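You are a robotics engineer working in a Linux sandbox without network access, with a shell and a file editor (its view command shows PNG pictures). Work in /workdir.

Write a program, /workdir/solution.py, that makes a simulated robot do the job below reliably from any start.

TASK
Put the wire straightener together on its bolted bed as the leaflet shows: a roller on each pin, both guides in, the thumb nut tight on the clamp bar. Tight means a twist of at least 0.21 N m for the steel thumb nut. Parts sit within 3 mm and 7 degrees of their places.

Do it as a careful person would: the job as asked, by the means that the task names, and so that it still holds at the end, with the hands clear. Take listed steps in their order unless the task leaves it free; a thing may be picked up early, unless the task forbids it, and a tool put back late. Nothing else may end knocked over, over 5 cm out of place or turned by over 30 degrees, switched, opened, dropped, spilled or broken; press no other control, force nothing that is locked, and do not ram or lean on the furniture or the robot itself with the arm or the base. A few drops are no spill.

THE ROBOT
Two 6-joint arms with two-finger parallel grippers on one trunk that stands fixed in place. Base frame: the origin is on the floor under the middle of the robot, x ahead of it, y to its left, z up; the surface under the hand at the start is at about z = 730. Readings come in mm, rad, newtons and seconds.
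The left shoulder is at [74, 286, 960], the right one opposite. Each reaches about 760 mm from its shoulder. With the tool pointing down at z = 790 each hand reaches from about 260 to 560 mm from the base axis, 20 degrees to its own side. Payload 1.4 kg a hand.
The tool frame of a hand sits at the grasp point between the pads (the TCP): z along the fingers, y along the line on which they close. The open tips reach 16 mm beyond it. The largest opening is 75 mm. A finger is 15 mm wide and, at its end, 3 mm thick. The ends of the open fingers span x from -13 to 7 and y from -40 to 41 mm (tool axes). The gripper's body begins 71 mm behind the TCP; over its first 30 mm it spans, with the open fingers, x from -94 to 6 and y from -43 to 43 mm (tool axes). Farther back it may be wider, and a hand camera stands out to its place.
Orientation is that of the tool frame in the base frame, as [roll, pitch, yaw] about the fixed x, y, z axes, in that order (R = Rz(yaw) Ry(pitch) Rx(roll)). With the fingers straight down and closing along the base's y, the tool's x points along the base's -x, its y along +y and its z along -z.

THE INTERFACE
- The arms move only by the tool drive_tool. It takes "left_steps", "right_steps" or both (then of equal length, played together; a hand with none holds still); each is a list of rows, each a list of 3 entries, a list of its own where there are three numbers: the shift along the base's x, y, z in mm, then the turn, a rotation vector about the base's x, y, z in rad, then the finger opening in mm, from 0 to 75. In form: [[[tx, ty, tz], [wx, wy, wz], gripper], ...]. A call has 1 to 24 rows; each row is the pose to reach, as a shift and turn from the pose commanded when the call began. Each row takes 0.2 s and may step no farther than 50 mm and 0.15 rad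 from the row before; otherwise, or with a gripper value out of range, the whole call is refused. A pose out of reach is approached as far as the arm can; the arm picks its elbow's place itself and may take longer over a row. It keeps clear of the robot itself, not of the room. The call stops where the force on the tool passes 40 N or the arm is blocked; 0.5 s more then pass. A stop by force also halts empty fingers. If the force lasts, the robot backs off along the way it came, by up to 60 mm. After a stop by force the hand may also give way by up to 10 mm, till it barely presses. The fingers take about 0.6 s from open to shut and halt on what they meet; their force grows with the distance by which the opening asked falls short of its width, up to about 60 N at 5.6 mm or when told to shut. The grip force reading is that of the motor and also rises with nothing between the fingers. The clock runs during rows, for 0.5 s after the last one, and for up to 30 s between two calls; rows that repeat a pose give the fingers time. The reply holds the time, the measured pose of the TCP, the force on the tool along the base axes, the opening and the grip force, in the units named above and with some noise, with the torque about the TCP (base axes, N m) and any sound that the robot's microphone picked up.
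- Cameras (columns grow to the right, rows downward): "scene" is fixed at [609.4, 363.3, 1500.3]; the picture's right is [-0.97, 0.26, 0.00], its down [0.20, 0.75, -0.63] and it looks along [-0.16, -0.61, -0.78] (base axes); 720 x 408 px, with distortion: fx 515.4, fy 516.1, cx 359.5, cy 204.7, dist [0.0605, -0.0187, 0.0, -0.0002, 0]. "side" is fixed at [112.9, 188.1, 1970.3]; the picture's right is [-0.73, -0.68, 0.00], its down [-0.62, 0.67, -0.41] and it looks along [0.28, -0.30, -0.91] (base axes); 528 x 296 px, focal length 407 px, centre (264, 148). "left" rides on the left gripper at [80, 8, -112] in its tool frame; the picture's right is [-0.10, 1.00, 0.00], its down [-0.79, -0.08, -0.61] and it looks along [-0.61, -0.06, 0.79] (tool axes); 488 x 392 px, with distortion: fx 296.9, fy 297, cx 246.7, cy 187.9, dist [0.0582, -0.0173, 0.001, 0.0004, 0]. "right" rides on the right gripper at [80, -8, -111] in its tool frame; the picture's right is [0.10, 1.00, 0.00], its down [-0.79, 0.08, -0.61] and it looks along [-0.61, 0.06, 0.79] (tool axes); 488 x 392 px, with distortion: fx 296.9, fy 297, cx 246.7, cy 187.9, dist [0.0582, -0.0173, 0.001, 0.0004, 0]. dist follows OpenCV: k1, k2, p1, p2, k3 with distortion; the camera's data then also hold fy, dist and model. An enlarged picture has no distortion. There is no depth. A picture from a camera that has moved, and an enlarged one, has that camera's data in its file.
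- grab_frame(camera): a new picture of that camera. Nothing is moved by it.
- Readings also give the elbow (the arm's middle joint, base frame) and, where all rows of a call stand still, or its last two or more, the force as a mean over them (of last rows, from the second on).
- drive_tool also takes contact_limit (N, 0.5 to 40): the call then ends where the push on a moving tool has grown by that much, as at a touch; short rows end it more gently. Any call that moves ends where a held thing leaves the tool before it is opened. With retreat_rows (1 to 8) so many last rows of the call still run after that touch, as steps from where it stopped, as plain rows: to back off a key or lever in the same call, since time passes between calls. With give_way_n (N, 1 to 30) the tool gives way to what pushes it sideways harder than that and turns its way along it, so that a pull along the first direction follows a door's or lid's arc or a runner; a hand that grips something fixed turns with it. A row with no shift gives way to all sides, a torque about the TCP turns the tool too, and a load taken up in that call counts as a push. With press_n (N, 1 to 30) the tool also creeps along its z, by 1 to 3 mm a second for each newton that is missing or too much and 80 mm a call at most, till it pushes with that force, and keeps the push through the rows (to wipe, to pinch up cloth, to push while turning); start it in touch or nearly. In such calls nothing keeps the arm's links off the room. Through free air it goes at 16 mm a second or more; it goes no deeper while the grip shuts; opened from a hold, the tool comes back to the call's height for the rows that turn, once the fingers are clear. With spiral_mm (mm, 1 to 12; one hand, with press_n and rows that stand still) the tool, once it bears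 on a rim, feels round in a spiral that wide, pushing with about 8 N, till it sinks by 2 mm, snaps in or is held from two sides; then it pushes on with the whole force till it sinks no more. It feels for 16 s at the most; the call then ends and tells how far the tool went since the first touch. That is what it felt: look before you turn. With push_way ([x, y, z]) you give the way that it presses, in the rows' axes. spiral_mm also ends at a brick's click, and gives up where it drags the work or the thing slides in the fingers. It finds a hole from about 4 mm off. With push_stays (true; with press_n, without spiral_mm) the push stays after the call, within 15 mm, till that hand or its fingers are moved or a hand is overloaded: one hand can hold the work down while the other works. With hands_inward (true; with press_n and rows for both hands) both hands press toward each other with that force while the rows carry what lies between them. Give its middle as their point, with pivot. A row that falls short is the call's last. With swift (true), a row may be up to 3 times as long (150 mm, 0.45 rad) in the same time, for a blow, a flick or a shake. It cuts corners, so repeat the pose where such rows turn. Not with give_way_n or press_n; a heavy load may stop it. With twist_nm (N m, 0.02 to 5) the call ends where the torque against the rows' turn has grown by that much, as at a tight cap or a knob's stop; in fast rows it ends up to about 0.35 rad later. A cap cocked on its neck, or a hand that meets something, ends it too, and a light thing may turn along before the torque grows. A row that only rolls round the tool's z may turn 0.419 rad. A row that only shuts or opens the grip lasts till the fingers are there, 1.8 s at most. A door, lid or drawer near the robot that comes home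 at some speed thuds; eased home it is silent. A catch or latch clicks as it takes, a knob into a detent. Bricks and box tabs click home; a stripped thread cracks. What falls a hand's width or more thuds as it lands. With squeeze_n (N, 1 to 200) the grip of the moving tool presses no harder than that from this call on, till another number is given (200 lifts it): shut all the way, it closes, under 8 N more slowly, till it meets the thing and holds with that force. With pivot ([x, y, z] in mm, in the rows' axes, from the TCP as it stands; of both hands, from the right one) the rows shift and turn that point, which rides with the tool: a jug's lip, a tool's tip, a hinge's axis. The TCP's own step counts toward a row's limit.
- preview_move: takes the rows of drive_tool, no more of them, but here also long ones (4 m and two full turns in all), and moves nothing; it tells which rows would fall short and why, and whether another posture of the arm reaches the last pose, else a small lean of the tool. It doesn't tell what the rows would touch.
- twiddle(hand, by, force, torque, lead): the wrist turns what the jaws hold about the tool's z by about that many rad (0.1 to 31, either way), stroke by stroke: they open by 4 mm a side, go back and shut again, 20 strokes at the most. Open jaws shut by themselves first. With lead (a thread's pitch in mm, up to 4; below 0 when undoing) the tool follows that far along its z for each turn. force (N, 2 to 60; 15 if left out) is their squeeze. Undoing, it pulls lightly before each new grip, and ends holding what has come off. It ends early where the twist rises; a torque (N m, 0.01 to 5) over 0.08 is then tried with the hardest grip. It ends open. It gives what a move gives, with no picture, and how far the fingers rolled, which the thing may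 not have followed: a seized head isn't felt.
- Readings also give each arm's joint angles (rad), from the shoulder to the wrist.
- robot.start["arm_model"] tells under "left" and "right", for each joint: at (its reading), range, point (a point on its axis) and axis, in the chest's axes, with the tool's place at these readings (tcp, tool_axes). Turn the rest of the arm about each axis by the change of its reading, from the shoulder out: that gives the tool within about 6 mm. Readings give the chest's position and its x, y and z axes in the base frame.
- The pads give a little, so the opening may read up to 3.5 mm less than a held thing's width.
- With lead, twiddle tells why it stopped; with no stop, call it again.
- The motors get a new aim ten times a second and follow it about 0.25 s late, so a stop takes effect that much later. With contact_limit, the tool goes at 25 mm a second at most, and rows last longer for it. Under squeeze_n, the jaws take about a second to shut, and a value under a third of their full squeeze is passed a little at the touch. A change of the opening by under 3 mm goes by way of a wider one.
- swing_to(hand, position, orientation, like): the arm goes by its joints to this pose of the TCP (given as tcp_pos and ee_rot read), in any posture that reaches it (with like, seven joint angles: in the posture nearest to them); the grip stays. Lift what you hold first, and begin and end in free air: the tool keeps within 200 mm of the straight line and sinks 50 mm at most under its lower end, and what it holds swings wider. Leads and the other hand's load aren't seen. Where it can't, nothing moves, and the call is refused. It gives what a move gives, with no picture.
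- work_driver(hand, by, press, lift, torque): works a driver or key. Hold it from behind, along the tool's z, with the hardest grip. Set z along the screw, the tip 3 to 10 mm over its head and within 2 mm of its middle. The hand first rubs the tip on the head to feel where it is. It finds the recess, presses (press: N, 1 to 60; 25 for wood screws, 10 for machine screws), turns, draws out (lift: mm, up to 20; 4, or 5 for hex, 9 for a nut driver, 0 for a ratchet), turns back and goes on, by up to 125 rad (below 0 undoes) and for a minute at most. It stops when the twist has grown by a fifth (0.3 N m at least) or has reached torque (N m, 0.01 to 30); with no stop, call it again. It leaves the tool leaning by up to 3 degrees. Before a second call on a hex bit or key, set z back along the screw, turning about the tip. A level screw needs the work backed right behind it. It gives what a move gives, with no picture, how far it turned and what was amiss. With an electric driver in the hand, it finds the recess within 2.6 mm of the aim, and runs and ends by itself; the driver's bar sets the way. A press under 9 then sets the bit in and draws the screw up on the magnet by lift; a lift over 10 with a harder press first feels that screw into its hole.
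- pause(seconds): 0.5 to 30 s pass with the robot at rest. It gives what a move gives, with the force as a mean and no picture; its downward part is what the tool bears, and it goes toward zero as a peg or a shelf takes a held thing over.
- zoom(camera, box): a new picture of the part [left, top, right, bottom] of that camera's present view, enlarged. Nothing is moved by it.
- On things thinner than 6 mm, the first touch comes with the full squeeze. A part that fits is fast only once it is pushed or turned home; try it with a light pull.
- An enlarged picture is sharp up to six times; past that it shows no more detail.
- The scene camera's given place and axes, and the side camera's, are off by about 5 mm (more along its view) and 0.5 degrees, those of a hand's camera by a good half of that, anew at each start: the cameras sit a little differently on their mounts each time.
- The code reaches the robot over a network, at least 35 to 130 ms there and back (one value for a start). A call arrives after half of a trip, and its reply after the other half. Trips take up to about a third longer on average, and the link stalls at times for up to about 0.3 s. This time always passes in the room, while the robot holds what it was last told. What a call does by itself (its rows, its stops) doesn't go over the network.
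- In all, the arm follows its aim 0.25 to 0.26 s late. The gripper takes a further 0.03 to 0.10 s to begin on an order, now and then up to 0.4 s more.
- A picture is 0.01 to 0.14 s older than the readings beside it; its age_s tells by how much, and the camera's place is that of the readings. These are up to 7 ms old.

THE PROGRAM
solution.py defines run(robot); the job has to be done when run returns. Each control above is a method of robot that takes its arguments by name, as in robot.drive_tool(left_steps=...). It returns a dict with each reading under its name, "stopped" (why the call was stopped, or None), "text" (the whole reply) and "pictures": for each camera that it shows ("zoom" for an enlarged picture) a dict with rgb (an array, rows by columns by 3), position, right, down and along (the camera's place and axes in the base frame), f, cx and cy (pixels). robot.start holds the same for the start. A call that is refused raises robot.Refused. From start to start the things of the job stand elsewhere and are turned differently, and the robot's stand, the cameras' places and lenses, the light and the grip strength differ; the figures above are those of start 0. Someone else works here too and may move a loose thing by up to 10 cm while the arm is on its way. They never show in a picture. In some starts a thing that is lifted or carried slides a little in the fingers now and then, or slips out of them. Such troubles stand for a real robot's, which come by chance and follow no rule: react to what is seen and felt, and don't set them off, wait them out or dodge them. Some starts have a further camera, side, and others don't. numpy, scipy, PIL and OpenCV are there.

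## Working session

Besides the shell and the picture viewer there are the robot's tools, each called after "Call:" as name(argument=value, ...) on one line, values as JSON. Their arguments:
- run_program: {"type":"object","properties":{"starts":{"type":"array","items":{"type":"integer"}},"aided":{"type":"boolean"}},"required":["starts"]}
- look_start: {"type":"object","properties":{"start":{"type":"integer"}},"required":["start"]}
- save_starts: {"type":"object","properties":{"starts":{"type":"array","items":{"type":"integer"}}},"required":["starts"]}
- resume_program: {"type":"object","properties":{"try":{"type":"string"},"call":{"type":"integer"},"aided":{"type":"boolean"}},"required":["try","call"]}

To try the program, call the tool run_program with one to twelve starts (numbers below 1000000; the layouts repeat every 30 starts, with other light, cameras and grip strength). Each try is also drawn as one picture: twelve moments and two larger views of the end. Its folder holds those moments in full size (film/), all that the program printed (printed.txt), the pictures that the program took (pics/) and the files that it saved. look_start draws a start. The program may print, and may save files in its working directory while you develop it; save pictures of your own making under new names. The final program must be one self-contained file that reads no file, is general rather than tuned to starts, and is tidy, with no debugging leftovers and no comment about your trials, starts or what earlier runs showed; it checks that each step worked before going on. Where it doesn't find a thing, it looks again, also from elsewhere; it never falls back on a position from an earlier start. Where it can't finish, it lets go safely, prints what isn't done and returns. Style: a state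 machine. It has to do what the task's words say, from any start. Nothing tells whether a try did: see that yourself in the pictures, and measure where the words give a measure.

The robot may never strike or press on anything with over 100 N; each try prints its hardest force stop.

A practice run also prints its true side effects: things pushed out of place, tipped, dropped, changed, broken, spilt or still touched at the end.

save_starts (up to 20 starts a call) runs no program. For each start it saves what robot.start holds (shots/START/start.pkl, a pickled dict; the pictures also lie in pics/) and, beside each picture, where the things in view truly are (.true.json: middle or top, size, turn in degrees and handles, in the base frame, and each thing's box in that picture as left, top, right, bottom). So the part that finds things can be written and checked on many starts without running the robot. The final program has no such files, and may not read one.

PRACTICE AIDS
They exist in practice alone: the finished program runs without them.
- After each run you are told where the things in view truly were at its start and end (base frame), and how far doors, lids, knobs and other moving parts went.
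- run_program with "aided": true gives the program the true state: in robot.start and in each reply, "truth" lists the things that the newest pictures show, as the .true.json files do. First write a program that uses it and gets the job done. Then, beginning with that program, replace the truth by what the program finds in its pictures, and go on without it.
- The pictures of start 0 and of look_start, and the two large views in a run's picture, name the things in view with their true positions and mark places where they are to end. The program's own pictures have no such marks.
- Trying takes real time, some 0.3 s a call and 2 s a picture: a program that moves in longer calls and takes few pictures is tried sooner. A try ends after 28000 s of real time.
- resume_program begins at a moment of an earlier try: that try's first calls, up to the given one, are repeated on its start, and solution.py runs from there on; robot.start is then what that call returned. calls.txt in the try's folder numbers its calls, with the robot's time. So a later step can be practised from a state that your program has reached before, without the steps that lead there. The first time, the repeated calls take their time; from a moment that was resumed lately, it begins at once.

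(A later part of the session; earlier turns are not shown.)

```bash
cd /workdir; cat src/p5_*.py
```

```text
# ---------------------------------------------------------------------------- the arms

FLIP = np.diag([-1.0, 1, -1, 1])        # the tool pointing down, its camera toward -x
REST = shift(215, 0, 60) @ FLIP         # where a hand waits, seen from its shoulder
SHOULDERS = {"left": (60, 300, 960), "right": (60, -300, 960)}
UPPER_ARM, FOREARM, WRIST, FLANGE = 264, (245, 60), 74, (44, 166.3)
LINKS = [(shift(0, 0, 0), Z), (shift(20, 0, 0), Y),
         (shift(0, 0, UPPER_ARM) @ about(Y, -np.pi / 2), Y),
         (shift(FOREARM[0], 0, FOREARM[1]) @ about(Y, -np.pi / 2), Y),
         (shift(0, 0, -WRIST), X), (shift(0, 0, 0), -Z)]
JOINT_RANGES = np.array([(-2.5, 2.5), (-1.53, 2.05), (0.3, 3.0), (-1.53, 1.53), (-1.53, 1.53),
                         (-2.05, 2.05)])
LONGEST_SPAN = 514                      # from the shoulder to the wrist
YAW_PLAY = 0.13 * DEG                   # the first joint's backlash, which no reading shows
FRICTION = np.array([0.08, 0.2, 0.18, 0.5, 0.38, 0.4]) * DEG   # how far each joint trails its aim


class Setback(Exception):
    """A step did not work out."""


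def joint_frames(joints):
    """The frames of the six joints and of the tool, seen from the shoulder."""
    frames = [np.eye(4)]
    for (link, axis), angle in zip(LINKS, np.moveaxis(joints, -1, 0)):
        frames.append(frames[-1] @ link @ about(axis, angle))
    return frames[1:] + [frames[-1] @ shift(-FLANGE[0], 0, -FLANGE[1]) @ FLIP]


def forward(joints):
    return joint_frames(joints)[-1]


def backward(tools):
    """Joint angles for tool poses seen from the shoulder, and the span that each takes."""
    wrist = (tools @ (-FLANGE[0], 0, -FLANGE[1], 1))[..., :3]
    yaw = np.arctan2(wrist[..., 1], wrist[..., 0])
    way = (about(Z, -yaw) @ tools)[..., :3, 2]
    pitch, side = np.arctan2(way[..., 0], -way[..., 2]), np.arcsin(np.clip(way[..., 1], -1, 1))
    rest = about(X, -side) @ about(Y, pitch) @ about(Z, -yaw) @ tools @ FLIP
    out = np.hypot(wrist[..., 0], wrist[..., 1]) - 20 - WRIST * np.sin(pitch)
    up = wrist[..., 2] + WRIST * np.cos(pitch)
    span, forearm = np.hypot(out, up), np.hypot(*FOREARM)
    bend = np.arccos(np.clip((span ** 2 - UPPER_ARM ** 2 - forearm ** 2) / (2 * UPPER_ARM * forearm),
                             -1, 1))
    rise = np.arctan2(up, out) + np.arctan2(forearm * np.sin(bend), UPPER_ARM + forearm * np.cos(bend))
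    elbow = bend + np.arctan2(FOREARM[1], FOREARM[0])
    roll = -np.arctan2(rest[..., 1, 0], rest[..., 0, 0])
    return np.stack([yaw, np.pi / 2 - rise, elbow, np.pi / 2 + rise - elbow - pitch, side, roll],
                    -1), span


def eased(count):
    """Shares of a way for so many rows, starting and ending softly."""
    return (1 - np.cos(np.arange(1, count + 1) / count * np.pi)) / 2


def rows_needed(twist, pace, turn=0.13):
    return max(1, int(np.ceil(1.57 * max(norm(twist[:3]) / pace, norm(twist[3:]) / turn))))


class Arm:
    """One arm: where its hand truly is, and how to get it to a pose in spite of soft joints."""

    def __init__(self, robot, side):
        self.robot, self.side = robot, side
        self.shoulder = shift(SHOULDERS[side])
        self.errors = np.zeros(18)      # joint zeros, the shoulder's place, the hand's place
        self.local = np.eye(4)          # what the last picture of the bed left unexplained
        self.sightings = []
        self.command = self.reading_in(robot.start)
        self.joints = backward(self.command)[0]
        self.slack = 0.0                # where the first joint stands in its backlash
        self.sag = np.zeros(6)          # how far each joint comes to rest short of its aim
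        self.sag_doubt = 9.0            # the variance of that, over that of a single stop
        self.opening = 75.0
        self.load = np.empty((0, 3))    # the corners of what it holds, in the tool frame
        self.parked = False
        self.reply = robot.start
        self.lens = View(robot.start["pictures"][side])
        self.read_mount = inv(shift(SHOULDERS[side]) @ self.command) @ self.lens.read_pose
        self.mount = self.read_mount

    # ---- where the hand is

    def reading_in(self, reply):
        rotation = Rotation.from_euler("xyz", reply[self.side + "_ee_rot"]).as_matrix()
        return pose_of(rotation, np.subtract(reply[self.side + "_tcp_pos"], SHOULDERS[self.side]))

    def note(self, reading):
        joints = backward(reading)[0]
        self.slack = np.clip(self.slack + joints[0] - self.joints[0], -YAW_PLAY, YAW_PLAY)
        self.joints = joints

    @property
    def links(self):
        return self.joints - np.eye(6)[0] * self.slack

    @property
    def gap(self):
        """The measured opening of the fingers."""
        return self.reply[self.side + "_opening"]

    def model(self, links, errors):
        return (self.shoulder @ motion(errors[6:12]) @ forward(links + errors[:6])
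                @ motion(errors[12:]))

    def tool_at(self, links):
        return self.local @ self.model(links, self.errors)

    @property
    def tool(self):
        return self.tool_at(self.links)

    def links_for(self, tools):
        origin = self.local @ self.shoulder @ motion(self.errors[6:12])
        joints, span = backward(inv(origin) @ tools @ inv(motion(self.errors[12:])))
        return joints - self.errors[:6], span

    def within_reach(self, tool, span=LONGEST_SPAN):
        """The pose, drawn in toward the shoulder as far as it is out of reach."""
        for _ in range(3):
            inward = (self.shoulder[:3, 3] - tool[:3, 3]) * (1, 1, 0)
            tool = shift(inward / norm(inward) * max(0, self.links_for(tool)[1] - span)) @ tool
        return tool

    def learn_place(self, tool, trust):
        """Takes in that the hand is truly at this pose, and fits the arm's errors anew."""
        near = [s for s in self.sightings if norm(s[0] - self.links) < 6 * DEG]
        self.sightings = [s for s in self.sightings if not any(s is n for n in near[1:])]
        self.sightings.append((self.links, tool, trust))
        links, tools, trusts = (np.array(column) for column in zip(*self.sightings))
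        doubt = np.r_[np.full(6, 3.5 * DEG), spread(14, 2, 0.1, 0.6), spread(1, 1, 0.4, 0.4)]

        def misses(errors):
            now = self.model(links, errors)
            turns = Rotation.from_matrix(now[:, :3, :3] @ tools[:, :3, :3].transpose(0, 2, 1))
            off = np.c_[now[:, :3, 3] - tools[:, :3, 3], turns.as_rotvec()] / spread(1, 1, 0.3, 0.3)
            return np.r_[(off * trusts[:, None]).ravel(), errors / doubt]

        self.errors = least_squares(misses, self.errors, x_scale=doubt, loss="soft_l1",
                                    f_scale=2, max_nfev=8).x
        self.local = tool @ inv(self.model(self.links, self.errors))

    # ---- its camera

    def picture(self, points=None, most=3):
        """A picture from the hand's camera; an enlarged one if points to be shown are given."""
        if points is None:
            view = View(self.robot.grab_frame(camera=self.side)["pictures"][self.side])
        else:
            self.lens.pose = self.tool @ self.mount
            box = self.lens.box_round(points, most)
            view = View(self.robot.zoom(camera=self.side, box=box)["pictures"]["zoom"])
        self.note(inv(shift(SHOULDERS[self.side])) @ view.read_pose @ inv(self.read_mount))
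        view.pose = self.tool @ self.mount
        return view

    def find_fingers(self, view):
        """Measures how the camera sits on the hand, by the outline of the open fingers."""
        view = view.seen_from(view.pose @ inv(self.read_mount))
        outline = finger_outline(self.gap)
        _, _, slide = best_slides(view, view.edge_maps(1.5), outline, [np.eye(4)], 22, 1)[0]
        start = shift(view.pose[:3, :2] @ slide / view.scale(np.zeros(3)))
        found = fit(view, outline, np.eye(4), spread(4, 4, 0.3, 0.3), (3, 2, 2, 1.4, 1), start)
        if found.support > 0.6:
            self.mount = inv(found.pose) @ self.read_mount
        return found.support > 0.6

    # ---- moving

    def send(self, aims, **options):
        """Drives through poses as the motors read them."""
        rows = []
        for aim in aims:
            last = rows[-1] if rows else self.command
            step = between(last, aim)
            count = int(max(norm(step[:3]) / 48, norm(step[3:]) / 0.145)) + 1
            rows += [motion(step * (i + 1) / count, last[:3, 3]) @ last for i in range(count)]
        for first in range(0, len(rows), 24):
            twists = [between(self.command, row) for row in rows[first:first + 24]]
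            steps = [[twist[:3].tolist(), twist[3:].tolist(), self.opening] for twist in twists]
            self.reply = self.robot.drive_tool(**{self.side + "_steps": steps}, **options)
            self.note(self.reading_in(self.reply))
            if self.reply["stopped"]:
                self.command = self.reading_in(self.reply)
                raise Setback(self.reply["stopped"])
            self.command = rows[first:first + 24][-1]

    def follow(self, tools, rest=2, free=True):
        """Takes the hand through poses, one to a row. Each joint is aimed as far ahead as its
        friction holds it back; in free air its sag is learnt from where it stops."""
        links = np.vstack([self.links, self.links_for(np.array(tools))[0]])
        rows = np.arange(1, len(links))
        heading = links[np.minimum(rows + 1, rows[-1])] - links[np.maximum(rows - 6, 0)]
        heading = np.clip(heading / (0.08 * DEG), -1, 1)
        aims = links[1:] + self.sag + heading * FRICTION
        aims[:, 0] += heading[:, 0] * YAW_PLAY + (1 - abs(heading[:, 0])) * self.slack
        aims = np.clip(aims, *JOINT_RANGES.T)
        self.send(forward(np.vstack([aims] + [aims[-1:]] * rest)))
        if free:
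            self.sag_doubt += 0.2 + abs(links[-1] - links[0]).max() / (15 * DEG)
            gain = self.sag_doubt / (self.sag_doubt + 1)
            self.sag += gain * np.clip(links[-1] - self.links, -0.03, 0.03)
            self.sag_doubt *= 1 - gain

    def glide(self, goal, pace=12, rest=2, free=True):
        """Goes straight to a pose, by at most pace mm a row."""
        start = self.tool
        twist = between(start, goal)
        tools = [motion(twist * share, start[:3, 3]) @ start
                 for share in eased(rows_needed(twist, pace))]
        self.follow([self.within_reach(tool) for tool in tools], rest, free)

    def trace(self, poses, pace=2.5, turn=0.06):
        """Goes slowly from pose to pose, in touch with the work."""
        tools = []
        for start, end in zip(poses, poses[1:]):
            twist = between(start, end)
            count = int(max(norm(twist[:3]) / pace, norm(twist[3:]) / turn, 1)) + 1
            tools += [motion(twist * (i + 1) / count, start[:3, 3]) @ start for i in range(count)]
        self.follow([self.within_reach(tool) for tool in tools], free=False)

    def clear(self, tool, room, extra=0):
        """The pose, moved up and away till the hand and its load are clear of everything."""
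        points = apply(tool, np.vstack([hand_points(self.opening), self.load]))
        up = max(0, CARRY_HEIGHT + extra - points[:, 2].min())
        aside = max(0, room.wall_y + 6 + extra - points[:, 1].min())
        ahead = max(0, 6 + extra - room.stand.distance(points + up * Z).min())
        return self.within_reach(shift(room.base[:3, 0] * ahead + (0, aside, up)) @ tool, LONGEST_SPAN - 7)

    def travel(self, goal, room, extra=0):
        """Swings over everything on the table to the nearest clear pose to a goal."""
        self.local, self.parked = np.eye(4), False
        ends = np.array([self.clear(self.tool, room), self.clear(goal, room, extra)])
        way = np.linspace(*self.links_for(ends)[0], 14)[1:-1]
        bulge = 14 * min(1, norm(between(*ends)[:3]) / 150)
        way = [self.clear(self.tool_at(links), room, extra + bulge * min(i + 1, 12 - i, 3) / 3)
               for i, links in enumerate(way)]
        path = [self.tool, ends[0], *way, ends[1]]
        twists = [between(*pair) for pair in zip(path, path[1:])]
        rows = np.cumsum([0] + [max(norm(t[:3]) / 42, norm(t[3:]) / 0.135, 1e-6) for t in twists])
        places = np.interp(eased(int(1.57 * rows[-1]) + 2) * rows[-1], rows, np.arange(len(path)))
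        legs = np.minimum(places.astype(int), len(twists) - 1)
        self.follow([motion(twists[leg] * (place - leg), path[leg][:3, 3]) @ path[leg]
                     for leg, place in zip(legs, places)])

    def sparing_yaw(self, goal, point):
        """The goal, leant about a point so that the first joint need not turn by a hair."""
        change = self.links_for(goal)[0][0] - self.links[0]
        if abs(change) > 0.3 * DEG:
            return goal
        wrist = apply(goal, (-FLANGE[0], 0, -FLANGE[1]))
        outward = (wrist - self.shoulder[:3, 3]) * (1, 1, 0)
        return motion(np.r_[0, 0, 0, outward * change / (wrist - point)[2]], point) @ goal

    def settle(self, goal, point, tolerance, pace=12, tries=3):
        """Goes to a pose and corrects until a point that rides with the hand is in its place."""
        for _ in range(tries):
            aim = self.sparing_yaw(goal, point)
            self.glide(aim, pace)
            if norm(twist_of(self.tool @ inv(aim), point)[:3] * (1, 1, 0.6)) < tolerance:
                break

    def set_fingers(self, opening, **options):
        self.opening = float(np.clip(opening, 0, 75))
        self.sag_doubt += 1
        self.send([self.command] * 2, **options)
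```

```bash
cd /workdir; cat src/p6_*.py
```

```text
# ---------------------------------------------------------------------------- planning

CARRY_HEIGHT = 70                       # nothing on the table or the bed stands taller
PINCH = np.array([2, 0, 10.5])          # where the pads take a thing, in the tool frame
FINGERTIP = np.array([(FINGER_FRONT, 0, 16), (-4.4, 0, 16), (-27.6, 0, -12.45)])
FINGER_SKIN = np.minimum(np.vstack([solid.skin(step) for solid, step in zip(FINGER, (5, 9, 14, 22))]),
                         (99, 99, FINGERTIP[0, 2]))
BODY_SKIN = np.vstack([solid.skin(22) for solid in HAND_BODY]
                      + [solid.skin(11) for solid in CAMERA_BODY])
PICK_ROOM, RELEASE_ROOM = 8, 6          # how much wider than a thing the fingers open round it
TILTS = np.arange(-45, 56, 5) * DEG


def hand_points(opening):
    finger = FINGER_SKIN + (0, opening / 2, 0)
    return np.vstack([finger, finger * (1, -1, 1), BODY_SKIN])


def facing(azimuth, tilt):
    """The hand with its fingers leaning by tilt toward an azimuth, closing level."""
    return about(Z, azimuth) @ about(Y, -np.asarray(tilt)) @ FLIP


@dataclass
class Room:
    """What stands round the table."""
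    near_edge: float
    right_edge: float
    base: np.ndarray

    def __post_init__(self):
        self.wall_y = self.right_edge - 8
        wall = cuboid((-900, 900), (self.wall_y - 300, self.wall_y), (-100, 900))
        self.stand = cuboid((-300, 165), (-600, 600), (0, 870)).moved(self.base)
        self.solids = [wall, self.stand]

    def on_table(self, points, rim=0):
        return (points[..., 0] > self.near_edge + rim) & (points[..., 1] > self.right_edge + rim)


def crowding(tools, opening, solids):
    """A cost for how near the hand comes to solids at each pose; infinite where it meets one."""
    points = hand_points(opening)
    margins = 0.3 + 0.045 * np.maximum(0, norm(points[:, ::2] - PINCH[::2], axis=1) - 12)
    placed = np.einsum("nij,pj->npi", tools[:, :3, :3], points) + tools[:, None, :3, 3]
    over_table = (placed[..., 2] - margins).min(1, where=points[:, 2] < -20, initial=99)
    cost = np.where((over_table < 0) | (placed[..., 2].min(1) < 0), np.inf, np.exp(-over_table / 3))
    for solid in solids:
        low, high = solid.corners.min(0) - 16, solid.corners.max(0) + 16
        if not len(tools) or (tools[:, :3, 3].min(0) - high).max() > 220 \
                or (low - tools[:, :3, 3].max(0)).max() > 220:
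            continue
        poses, close = np.nonzero(placed[..., 2] < high[2])
        near = placed[poses, close]
        inside = ((near > low) & (near < high)).all(1)
        clear = np.full(len(tools), 99.0)
        np.minimum.at(clear, poses[inside], solid.distance(near[inside]) - margins[close[inside]])
        cost += np.where(clear < 0, np.inf, 1.5 * np.exp(-np.maximum(clear, 0) / 3))
    return cost


def strain(arm, tools):
    """A cost for how awkward each pose is for an arm; infinite where it is out of reach."""
    links, span = arm.links_for(tools)
    room = np.minimum(links - JOINT_RANGES[:, 0], JOINT_RANGES[:, 1] - links).min(-1)
    tilt = np.arctan2(-tools[..., 2, 0], -tools[..., 2, 2])
    spare = LONGEST_SPAN - 3 - span
    cost = ((np.maximum(0, span - 480) / 22) ** 2 + 6 * np.exp(-np.maximum(spare, 0) / 3)
            + 2 * np.exp(-np.maximum(room, 0) / (5 * DEG)) + ((tilt - 12 * DEG) / (28 * DEG)) ** 2
            + 0.3 * links[..., 5] ** 2 + links[..., 4] ** 2)
    return np.where((spare < 0) | (room < 2.5 * DEG) | (tools[..., 2, 2] > -0.45), np.inf, cost)


def effort(arm, tools, opening, solids, lift=0):
    """The cost of working at each pose, from which the hand has to rise by lift."""
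    cost = np.maximum(strain(arm, tools), strain(arm, shift(0, 0, lift) @ tools))
    able = np.isfinite(cost)
    if able.any():
        _, first, same = np.unique(tools[able].round(3) + 0.0, axis=0, return_index=True,
                                   return_inverse=True)
        cost[able] += crowding(tools[able][first], opening, solids)[same.ravel()]
    return cost


def grips(thing, rough=False):
    """The ways to take a thing as it lies: a width, tool poses, and a cost for each pose.
    Rough ways meet a standing guide askew, which does for taking it to a better place."""
    kind, pose, corners = thing.kind, thing.pose, thing.corners
    if kind.turns == 0 and abs(pose[2, 2]) > 0.9:
        ways = [(np.arange(0, 360, 10) * DEG, 0)]
    else:
        skews = (0, -15, 15, -30, 30, 45) if rough and kind is GUIDE and upright(pose) else (0,)
        ways = [(np.arctan2(axis[1], axis[0]) + (skew + np.array([-90, 90])) * DEG, abs(skew) / 6)
                for width, axis in zip(kind.size, pose[:3, :3].T) if width < 60 and abs(axis[2]) < 0.4
                for skew in skews]
    for azimuths, cost in ways:
        length, width, _ = np.ptp(corners @ about(Z, azimuths[0])[:3, :3], axis=0)
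        offsets = [0, -8, 8, -16, 16] if length > 60 else [0, -6, 6, -12, 12] if length > 34 else [0]
        azimuth, tilt, offset = np.array(list(itertools.product(azimuths, TILTS, offsets))).T
        tools = facing(azimuth, tilt)
        ahead = about(Z, azimuth)[:, :2, 0] * offset[:, None]
        tools[:, :2, 3] = thing.at[:2] + ahead - tools[:, :2, :3] @ PINCH
        low, high = corners[:, 2].min(), corners[:, 2].max()
        bite = kind.bite if abs(pose[2, 2]) > 0.9 else (high - low) / 2 + 4
        tools[:, 2, 3] = max(high - bite, 1.5) - (tools[:, 2, :3] @ FINGERTIP.T).min(1)
        yield width, tools, cost + (offset / 10) ** 2


def equivalents(kind, pose):
    """All poses in which a thing looks and works the same as in this one."""
    turns = pose @ about(Z, np.arange(0, 360, 360 / (kind.turns or 36)) * DEG)
    return np.vstack([turns, turns @ about(X, np.pi)]) if kind in (PIN, ROLLER) else turns


@dataclass
class Plan:
    """An arm, how it holds a thing, and the pose to bring the thing to."""
    cost: float = np.inf
    arm: object = None
    width: float = 0
    grip: np.ndarray = None     # the tool's pose in the thing's frame
    goal: np.ndarray = None
    thing: Thing = None
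    seat: object = None


@dataclass
class Choice:
    """Grips of one width that an arm has on a thing: tool poses in its frame, and their costs."""
    arm: object
    width: float
    grips: np.ndarray
    costs: np.ndarray


def pick_choices(arms, thing, solids, rough=False):
    """The grips that the arms can make on a thing where it lies."""
    choices = []
    for arm, (width, tools, costs) in itertools.product(arms, list(grips(thing, rough))):
        costs = costs + effort(arm, tools, width + PICK_ROOM, solids, 18 if thing.kind is PIN else 0)
        able = np.isfinite(costs)
        if able.any():
            choices.append(Choice(arm, width, inv(thing.pose) @ tools[able], costs[able]))
    return choices


def placing_costs(choice, seat, solids):
    """The poses that a part may take in a seat, and the cost of each with each grip."""
    goals = equivalents(seat.kind, seat.at_depth(seat.depth))
    tools = (goals[:, None] @ choice.grips).reshape(-1, 4, 4)
    costs = effort(choice.arm, tools, choice.width + RELEASE_ROOM, solids, seat.depth + 4)
    return goals, choice.costs + costs.reshape(len(goals), -1)


def best_plan(choices, thing, seat, solids):
    """The cheapest of these grips for also putting the thing in a seat."""
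    best = Plan()
    for choice in choices:
        goals, costs = placing_costs(choice, seat, solids)
        goal, grip = np.unravel_index(costs.argmin(), costs.shape)
        if costs.min() < best.cost:
            best = Plan(costs.min(), choice.arm, choice.width, choice.grips[grip], goals[goal],
                        thing, seat)
    return best


def least_strain(choices, rest, poses):
    """For each pose of a part on the table, about the least cost of working on it there."""
    least = np.full(len(poses), np.inf)
    for choice in choices:
        costs = np.where((rest @ choice.grips)[:, 2, 2] < -0.45, choice.costs, np.inf)
        able = np.isfinite(costs)
        if able.any():
            costs[able] += crowding(rest @ choice.grips[able], choice.width + PICK_ROOM, [])
        for i in np.argsort(costs)[:min(10, np.isfinite(costs).sum())]:
            least = np.minimum(least, costs[i] + strain(choice.arm, poses @ choice.grips[i]))
    return least


def stopover_plan(choices, arms, thing, seat, solids, room):
    """The best way to set a part down, with one of these grips, on a free place of the table
    from which it can go on to its seat."""
    kind = thing.kind
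    spots = grid((-230, 100), (-300, 271), 30).reshape(-1, 3)
    free = np.min([solid.distance(spots + 4 * Z) for solid in solids], 0) - norm(kind.size) / 2
    able = (free > 10) & room.on_table(spots, 70)
    places = np.array([shift(spot) @ about(Z, np.arange(0, 360, 15) * DEG) for spot in spots[able]])
    alike = equivalents(kind, np.eye(4))[::1 if kind.turns else 36]
    inward = [Choice(c.arm, c.width, (alike[:, None] @ c.grips).reshape(-1, 4, 4),
                     np.tile(c.costs, len(alike))) for c in choices]
    stops = []
    for rest in kind.rests:
        onward = [Choice(arm, width, inv(rest) @ tools, costs)
                  for arm in arms for width, tools, costs in grips(Thing(kind, rest))]
        for choice in onward:
            choice.costs = placing_costs(choice, seat, solids)[1].min(0)
        poses = (places @ rest).reshape(-1, 4, 4)
        costs = least_strain(inward, rest, poses) + np.minimum(least_strain(onward, rest, poses), 40)
        costs = costs.reshape(len(places), -1) + 3 * np.exp(-free[able, None] / 20)
        stops += [(row.min(), place[row.argmin()] @ rest) for row, place in zip(costs, places)]
    best = Plan()
    for cost, pose in sorted(stops, key=lambda stop: stop[0])[:8]:
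        plan = best_plan(choices, thing, Seat(kind, pose, 0, 0), solids)
        onward = best_plan(pick_choices(arms, Thing(kind, pose), solids), thing, seat, solids)
        plan.cost += min(onward.cost, 40)
        best = min(best, plan, key=lambda plan: plan.cost)
    return best


@dataclass(eq=False)
class Seat:
    """A part's place on the bed, or a stopover on the table."""
    kind: Kind
    pose: np.ndarray
    rim: float                  # the height at which the part's underside first meets it
    depth: float                # how far the hand takes the part in before it lets go
    host: object = None         # the seat of the part that this one goes into or onto
    thing: Thing = None         # the part that sits here

    @property
    def mouth(self):
        """The middle of the rim, wherever the host truly sits."""
        mouth = np.r_[self.pose[:2, 3], self.rim]
        if self.host:
            mouth[:2] = apply(self.host.thing.pose @ inv(self.host.pose), mouth)[:2]
        return mouth

    @property
    def place(self):
        """The pose in which the part is to end."""
        return pose_of(self.pose[:3, :3], np.r_[self.mouth[:2], self.pose[2, 3]])

    def at_depth(self, depth):
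        """The pose of a part that has gone in so far."""
        half = abs(self.pose[2, :3]) @ self.kind.size / 2
        return pose_of(self.pose[:3, :3], self.mouth + (half - depth) * Z)


def leaflet_seats():
    """The places of all parts, in the leaflet's order; far ones come before near ones."""
    block = Seat(BLOCK, shift(2.85, 0, 18) @ about(Z, -90 * DEG), RAIL_TOP, 8)
    pins = [Seat(PIN, block.pose @ shift(hole, 13), RAIL_TOP, 14, block) for hole in BLOCK_HOLES]
    pins += [Seat(PIN, shift(hole, 31), RAIL_TOP, 14) for hole in RAIL_HOLES]
    return [block,
            Seat(BAR, shift(STUD, 32) @ about(Z, 90 * DEG), STUD_TOP, 24),
            Seat(NUT, shift(STUD, 45.5), STUD_TOP, 2),
            *pins,
            *[Seat(ROLLER, shift(pin.pose[:2, 3], 33), PIN_TOP, 12, pin) for pin in pins],
            *[Seat(GUIDE, shift(place, 28) @ about(Z, 90 * DEG), RAIL_TOP, 14) for place in SOCKETS]]


class Search:
    """Where to aim next at a seat's mouth, given where the tries that missed it came down."""
    OFFSETS = grid((-3.5, 3.6), (-3.5, 3.6), 0.25)[..., :2].reshape(-1, 2)

    def __init__(self, play):
        self.play = play                # how far off a part may come down and still go in
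        self.odds = (1 + (self.OFFSETS ** 2).sum(1) / 2.5) ** -3
        self.drift = np.zeros(2)        # how far from its aim the hand tends to come down
        self.misses = 0

    def chances(self, landings, blur):
        apart = norm((landings[:, None] - self.OFFSETS) / self.play, axis=-1)
        return 1 / (1 + np.exp((apart - 1) / blur))

    @property
    def aim(self):
        return self.OFFSETS[(self.chances(self.OFFSETS, 0.4) @ self.odds).argmax()] - self.drift

    def missed(self, landing):
        self.drift = self.drift + np.clip(0.5 * (landing - self.aim - self.drift), -1, 1)
        self.odds = self.odds * (1 - 0.92 * self.chances(landing[None], 0.2)[0])
        self.misses += 1
```

```bash
cd /workdir; sed -n 1,360p src/p7_*.py
```

```text
# ---------------------------------------------------------------------------- the job

CALIBRATION_VIEWS = [(0, 30, 0, 200), (35, 25, 0, 150), (-35, 25, 0, 150), (0, 12, 18, 130),
                     (0, 48, -15, 150)]     # azimuth, tilt, side tilt (degrees) and distance
SEARCH_SPOTS = [(x, y, 0) for x in (-190, 30) for y in (-320, -110, 90, 280)]
MOST_SETBACKS = 8                           # for one part
MOST_MISSES = 12                            # of a seat's mouth, with one grip
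THREAD_PITCH, NUT_OPENING = 1.25, 41
NUT_TWIST = 0.45                            # N m beyond the twist of the running nut


class State(enum.Enum):
    LOCATE = enum.auto()
    CALIBRATE = enum.auto()
    SURVEY = enum.auto()
    SEARCH = enum.auto()
    CHOOSE = enum.auto()
    APPROACH = enum.auto()
    GRASP = enum.auto()
    CARRY = enum.auto()
    SET_DOWN = enum.auto()
    INSERT = enum.auto()
    LOWER = enum.auto()
    LOWER_BLOCK = enum.auto()
    LOWER_BAR = enum.auto()
    THREAD = enum.auto()
    RELEASE = enum.auto()
    CHECK = enum.auto()
    SHOVE = enum.auto()
    TIGHTEN = enum.auto()
    INSPECT = enum.auto()
    RECOVER = enum.auto()
    FINISH = enum.auto()
    DONE = enum.auto()


class Job:
    """The state machine. Each state is a method of the same name that gives the next state, or
    raises a Setback, which leads to RECOVER."""

    def __init__(self, robot):
        self.robot = robot
        self.arms = [Arm(robot, side) for side in SHOULDERS]
        self.room = None
        self.scene = None
        self.seats = leaflet_seats()
        self.loose = []                 # the things that stand on the table or in the rack
        self.fallen = set()             # the kinds of which one may have fallen over
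        self.plan = Plan()
        self.hold = np.eye(4)           # the held thing's pose in the tool frame
        self.probe = None
        self.tight = False
        self.setbacks = collections.Counter()

    def work(self):
        state = State.LOCATE
        while state is not State.DONE:
            state = self.step(state)

    def step(self, state):
        try:
            return getattr(self, state.name.lower())()
        except (Setback, self.robot.Refused) as setback:
            print(f"Setback in {state.name}: {setback}")
            self.setbacks[self.next_seat] += 1
            return State.DONE if state is State.FINISH else State.RECOVER

    # ---- what is where

    @property
    def next_seat(self):
        return next((seat for seat in self.seats
                     if not seat.thing or seat.kind is NUT and not self.tight), None)

    @property
    def things(self):
        return self.loose + [seat.thing for seat in self.seats if seat.thing]

    def solids(self, without=None):
        return [solid for thing in self.things if thing is not without for solid in thing.solids()]

    def obstacles(self, without=None):
        return BED.solids + self.room.solids + self.solids(without)

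    def scene_view(self, box=None):
        if box is None:
            view = View(self.robot.grab_frame(camera="scene")["pictures"]["scene"])
        else:
            view = View(self.robot.zoom(camera="scene", box=box)["pictures"]["zoom"])
        view.pose = self.scene.pose @ inv(self.scene.read_pose) @ view.read_pose
        view.table = table_colour(view, self.things)
        return view

    def hand_view(self, arm, points=None):
        view = arm.picture(points)
        view.screens = [solid.moved(arm.tool) for solid in hand_solids(arm.gap)[:-2]]
        view.table = table_colour(view, self.things)
        return view

    def hand_by_bed(self, arm, wide=False):
        """Looks at the bed. Gives the view from where the hand truly is, and the bed's fit."""
        view = self.hand_view(arm)
        held = self.plan.thing.kind.shape.placed(arm.tool @ self.hold) if len(arm.load) else []
        view.screens += held
        screened, believed = view.behind(self.solids()), view.pose
        found = Fit(np.eye(4)) if wide else find_camera(screened, spread(3, 3, 1, 1))
        if found.support < 0.55:
            screened.pose = believed
            found = find_camera(screened, spread(15, 15, 4, 4), wide=True)
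        view.pose = screened.pose
        view.screens = [solid.moved(view.pose @ inv(believed)) for solid in view.screens]
        return view, found

    def sight_bed(self, arm, wide=False):
        """Corrects the arm's place by the bed, if that shows. Gives the view."""
        view, found = self.hand_by_bed(arm, wide)
        if found.support > 0.5:
            arm.learn_place(view.pose @ inv(arm.mount), min(1, 0.5 / found.doubt[:3].max()))
        return view

    def sight_thing(self, arm, thing, radius):
        """Finds a thing near its known place with the hand's camera, and corrects that."""
        kind, first = thing.kind, radius > 6
        points = np.vstack([thing.corners + way * (radius + 6) for way in (X, -X, Y, -Y)])
        view = self.hand_view(arm, points).behind(BED.solids + self.solids(thing))
        level, lying = abs(thing.pose[2, :3]).max() > 0.999, abs(thing.pose[2, 2]) < 0.9
        turns = np.arange(0, 360, 6) if kind is GUIDE or lying else np.arange(-8, 9, 4)
        turns = turns if first and (kind.turns or lying) else [0]
        poses = [motion(np.r_[0, 0, 0, Z * turn * DEG], thing.at) @ thing.pose for turn in turns]
        seen = locate(view, kind, poses, radius, spread(4, 2, 0.1 if level else 3, 8), 6)
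        if seen.score < 0.35:
            raise Setback(f"the {kind.name} is not where it was")
        thing.pose = min(equivalents(kind, seen.pose), key=lambda pose: norm(between(thing.pose, pose)[3:]))

    def sight_hold(self, arm):
        """Measures how the held thing sits in the fingers, in which it may have slid."""
        kind, centre = self.plan.thing.kind, self.hold[:3, 3]
        if not self.holding(arm):
            raise Setback(f"the {kind.name} slipped out")
        points = apply(arm.tool @ self.hold, kind.corners * 1.15 + 3 * np.sign(kind.corners))
        view = self.hand_view(arm, points).seen_from(arm.tool)
        coarse = view.excerpt(centre, norm(kind.size) / 2 + 12, 1.6)
        poses = [motion(np.r_[0, 0, 0, Y * turn * DEG], PINCH) @ self.hold for turn in range(-35, 36, 5)]
        if kind is GUIDE:
            poses += list(self.hold @ about(Z, np.arange(-45, 46, 6) * DEG))
        guesses = [shift(view.pose[:3, :2] @ slide / coarse.scale(centre) * (1, 0, 1)) @ pose
                   for _, pose, slide in best_slides(coarse, coarse.edge_maps(1.2), kind.shape, poses, 16, 3)]
        widths = (*np.geomspace(max(2, view.scale(centre) * 1.4), 1.4, 4), 1, 0.7)
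        doubt = np.r_[2, 0.5, 2, np.array([1, 1 if kind is PIN else 4, 3]) * DEG]
        found = likeliest([fit(view, kind.shape, guess, doubt, widths, pivot=PINCH)
                           for guess in (self.hold, *guesses)])
        if found.support > 0.42:
            self.hold = found.pose
            arm.load = apply(self.hold, kind.corners)

    def sight_host(self, view, seat):
        """Measures where the part truly sits that another is to go into or onto."""
        host = seat.host.thing
        doubt = spread(0.3, 0.1, 0.2, 1) if host.kind is PIN else spread(0.7, 0.2, 0.2, 1)
        found = fit(view.behind(BED.solids + self.solids(host)), host.kind.shape, seat.host.place, doubt)
        if found.support > 0.5 and found.shown > 0.3:
            host.pose = found.pose

    def sight_depth(self, arm):
        """How deep the held part truly is in its seat, and how far its lower end is off the middle.
        The readings can't tell, as the hand bends under load."""
        seat = self.plan.seat
        view, found = self.hand_by_bed(arm)
        pose = view.pose @ inv(arm.mount) @ self.hold
        end = apply(pose, (0, 0, -seat.kind.size[2] / 2 * np.sign(pose[2, 2])))
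        return seat.rim - end[2] if found.support > 0.5 else 0, (end - seat.mouth)[:2]

    def sight_seat(self, view, seat):
        """The fit of a part in its seat, or else somewhere above it."""
        place, kind = seat.place, seat.kind
        view = view.behind(BED.solids + self.solids(seat.thing))
        guesses = [shift(0, 0, up) @ place for up in np.arange(0, seat.at_depth(-2)[2, 3] - place[2, 3], 4)]
        if kind is BLOCK:
            guesses += [shift(0, 2 * side, 4) @ place @ about(Y, 5 * DEG * side) for side in (-1, 1)]
        widths = (*np.geomspace(max(2, view.scale(place[:3, 3])), 1.4, 3), 1, 0.7)
        doubt = spread(1.2, 1.5, 2, 2) if kind is BLOCK else spread(0.7, 1.5, 0.1, 2)
        return likeliest([fit(view, kind.shape, guess, doubt, widths) for guess in guesses])

    def overlook(self, arm, point, azimuth, tilt=25, side=0, distance=75):
        """Takes the open hand to where its camera has a clear view of a point."""
        toward = np.arctan2(*(point - arm.shoulder[:3, 3])[1::-1])
        turn = about(Z, toward) @ about(X, side * DEG) @ facing(azimuth * DEG, tilt * DEG)
        arm.opening = 75.0
        arm.travel(shift(point) @ turn @ shift(30, 0, -distance), self.room, 30)

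    def examine(self, arm, seat):
        """Looks whether a part is in its seat, from other sides too if it does not seem so."""
        corners, fits = apply(seat.place, seat.kind.corners), []
        for azimuth in (None, -30, 30):
            if azimuth is not None:
                self.overlook(arm, seat.mouth, azimuth)
            self.sight_bed(arm)
            view = self.hand_view(arm, np.vstack([corners, corners + 20 * Z]))
            sight = view.eye - seat.mouth
            if norm(sight[:2]) > 0.35 * sight[2]:
                fits.append(self.sight_seat(view, seat))
                if seated(seat, fits[-1]):
                    return fits[-1]
        return max(fits, key=lambda found: found.support, default=Fit(seat.place))

    # ---- the arms

    def park(self, arm):
        """Takes an arm to where it is out of the other's way and hides the least of the table."""
        def shade(tool):
            joints = [frame[:3, 3] for frame in joint_frames(arm.links_for(tool)[0])]
            points = apply(arm.shoulder, np.linspace(joints[:-1], joints[1:], 6).reshape(-1, 3))
            points = np.vstack([points, apply(tool, BODY_SKIN[::8])])
            eye = self.scene.eye
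            shadow = eye + (points - eye) * eye[2] / (eye[2] - points[:, 2:])
            beyond = (abs(shadow[:, :2] - (-50, -75)) - (250, 350)).max(1)
            return ramp(beyond, 90, -30).sum()

        outward = 1 if arm.side == "left" else -1
        places = [arm.shoulder @ about(Z, outward * azimuth * DEG) @ REST for azimuth in range(-10, 51, 10)]
        places = [tool for i, tool in enumerate(places) if i == 0 or tool[1, 3] > self.room.wall_y + 120]
        if not arm.parked:
            arm.opening = 75.0
            arm.travel(min(places[len(places) > 1:], key=shade), self.room)
            arm.parked = True

    def take_turn(self, arm):
        """Clears the other arm away, so that this one can work."""
        for other in self.arms:
            if other is not arm:
                self.park(other)

    def holding(self, arm):
        return arm.opening == 0 and min(self.plan.thing.kind.size) - 4 < arm.gap < self.plan.width + 2.5

    def let_go(self, arm, opening, rise):
        """Opens the fingers and takes them straight up, clear of everything."""
        arm.load = np.empty((0, 3))
        arm.set_fingers(opening)
        start = arm.tool
        arm.glide(shift(0, 0, rise) @ start, 8, 0)
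        arm.glide(arm.clear(shift(0, 0, rise) @ start, self.room), 20)

    def goal_tool(self, depth, aside=(0, 0)):
        """The tool's pose that has the held part so deep in its seat."""
        position = self.plan.seat.at_depth(depth)[:3, 3] + np.r_[aside, 0]
        return pose_of(self.plan.goal[:3, :3], position) @ inv(self.hold)

    def eased_aside(self, arm):
        """How far off the seat's middle the hand has to stay so as not to bear on its sides."""
        mouth = self.plan.seat.mouth
        return np.clip(twist_of(arm.tool @ inv(self.goal_tool(4)), mouth)[:2], -2, 2)

    def replan(self, seat):
        """Plans anew for the part in the hand: to a seat if that can be done, else to the table."""
        arm, thing, solids = self.plan.arm, self.plan.thing, self.obstacles()
        choices = [Choice(arm, arm.gap + 1, inv(self.hold)[None], np.zeros(1))]
        plan = best_plan(choices, thing, seat, solids) if seat else Plan()
        if not plan.arm:
            plan = stopover_plan(choices, self.arms, thing, self.next_seat, solids, self.room)
        if not plan.arm:
            back = Seat(thing.kind, thing.pose, thing.corners[:, 2].min(), 0)
            plan = Plan(0, arm, arm.gap + 1, inv(self.hold), thing.pose, thing, back)
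        self.plan = plan
        return State.CARRY

    def hold_changed(self):
        change = between(self.hold, inv(self.plan.grip))
        return norm(change[:3]) > 5 or norm(change[3:]) > 5 * DEG

    # ---- the states: finding and choosing

    def locate(self):
        """Finds the bed with the scene camera, and with it the frame that all places are kept in."""
        if self.setbacks:
            for arm in self.arms:
                arm.send([REST] * 3)
        scene = View(self.robot.grab_frame(camera="scene")["pictures"]["scene"])
        bed = find_bed(scene).pose
        box = scene.box_round(apply(bed, BED.solids[0].corners * 1.2))
        found = fit(View(self.robot.zoom(camera="scene", box=box)["pictures"]["zoom"]),
                    BED, bed, spread(10, 8, 0.5, 3))
        if found.support < 0.42:
            raise Setback("the bed is not in sight")
        scene.pose = inv(found.pose) @ scene.read_pose
        scene.table = table_colour(scene)
        base = inv(shift(found.pose[:2, 3], TABLE_HEIGHT) @ about(Z, yaw_of(found.pose)))
        self.scene, self.room = scene, Room(*table_edges(scene), base)
        for arm in self.arms:
            arm.find_fingers(arm.lens)
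            arm.shoulder = base @ arm.shoulder
        return State.CALIBRATE

    def calibrate(self):
        """Shows each hand the bed from several sides, to learn the errors of its arm."""
        for arm in self.arms:
            self.plan = Plan(arm=arm)
            self.take_turn(arm)
            for view in CALIBRATION_VIEWS:
                self.overlook(arm, np.zeros(3), *view)
                self.sight_bed(arm, wide=True)
            if len(arm.sightings) < 3:
                raise Setback(f"the {arm.side} hand does not see the bed")
        return State.SURVEY

    def survey(self):
        """Finds all loose things with the scene camera."""
        for arm in self.arms:
            self.park(arm)
        self.loose = []
        self.scene = self.scene_view()
        for kind in (RACK, BLOCK, REEL):
            self.note_finds([self.scene], [kind])
        for rack in [thing for thing in self.loose if thing.kind is RACK]:
            corners = apply(rack.pose, RACK.shape.solids[0].corners * (1.5, 1.2, 1))
            view = self.scene_view(self.scene.box_round(np.vstack([corners, corners + 50 * Z])))
            rack.pose = fit(view, RACK.shape, rack.pose, spread(3, 0.7, 0.2, 3)).pose
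            fits = [fit(view.behind(rack.solids()), PIN.shape, rack.pose @ shift(hole, 20),
                        spread(1.5, 0.7, 0.5, 1)) for hole in RACK_HOLES]
            self.loose += [Thing(PIN, found.pose, found.support) for found in fits if found.support > 0.45]
        boxes = tile_boxes(self.scene, grid((-310, 230), (-450, 330), 20).reshape(-1, 3))
        tiles = [self.scene_view(box) for box in boxes]
        self.note_finds(tiles, [BLOCK, BAR, NUT, ROLLER, GUIDE])
        self.note_finds(tiles, self.fallen & {PIN})
        return State.CHOOSE

    def note_finds(self, views, kinds):
        """Adds what these views show of the kinds that are not all accounted for."""
        known = self.things
        missing = [kind for kind in kinds if sum(thing.kind is kind for thing in known) < kind.count]
        self.loose += sift([thing for view, kind in itertools.product(views, missing)
                            for thing in detect(view, kind, known, self.room, kind in self.fallen)], known)

    def search(self):
        """Looks over the table with the hands' cameras for a part that the scene camera misses."""
        kind = self.next_seat.kind
        last = self.plan.thing.at * (1, 1, 0) if self.plan.thing else np.zeros(3)
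        for spot in sorted([last, *SEARCH_SPOTS], key=lambda spot: norm(spot - last)):
            arm = min(self.arms, key=lambda arm: norm(arm.shoulder[:3, 3] - spot))
            self.take_turn(arm)
            self.overlook(arm, spot, 0, 5, distance=130)
            self.note_finds([self.hand_view(arm)], [kind])
            if any(thing.kind is kind for thing in self.loose):
                return State.CHOOSE
        raise Setback(f"no {kind.name} is to be seen")

    def choose(self):
        """Picks a part for the next seat, an arm and a grip; or a stopover on the table."""
        seat = self.next_seat
        if seat is None or seat.thing:
            return State.TIGHTEN if seat else State.INSPECT
        things = [thing for thing in self.loose if thing.kind is seat.kind]
        if not things:
            if seat.kind in self.fallen:
                return State.SEARCH
            self.fallen.add(seat.kind)
            return State.SURVEY
        plans = [best_plan(pick_choices([arm], thing, self.obstacles(thing)), thing, seat, self.obstacles(thing))
```

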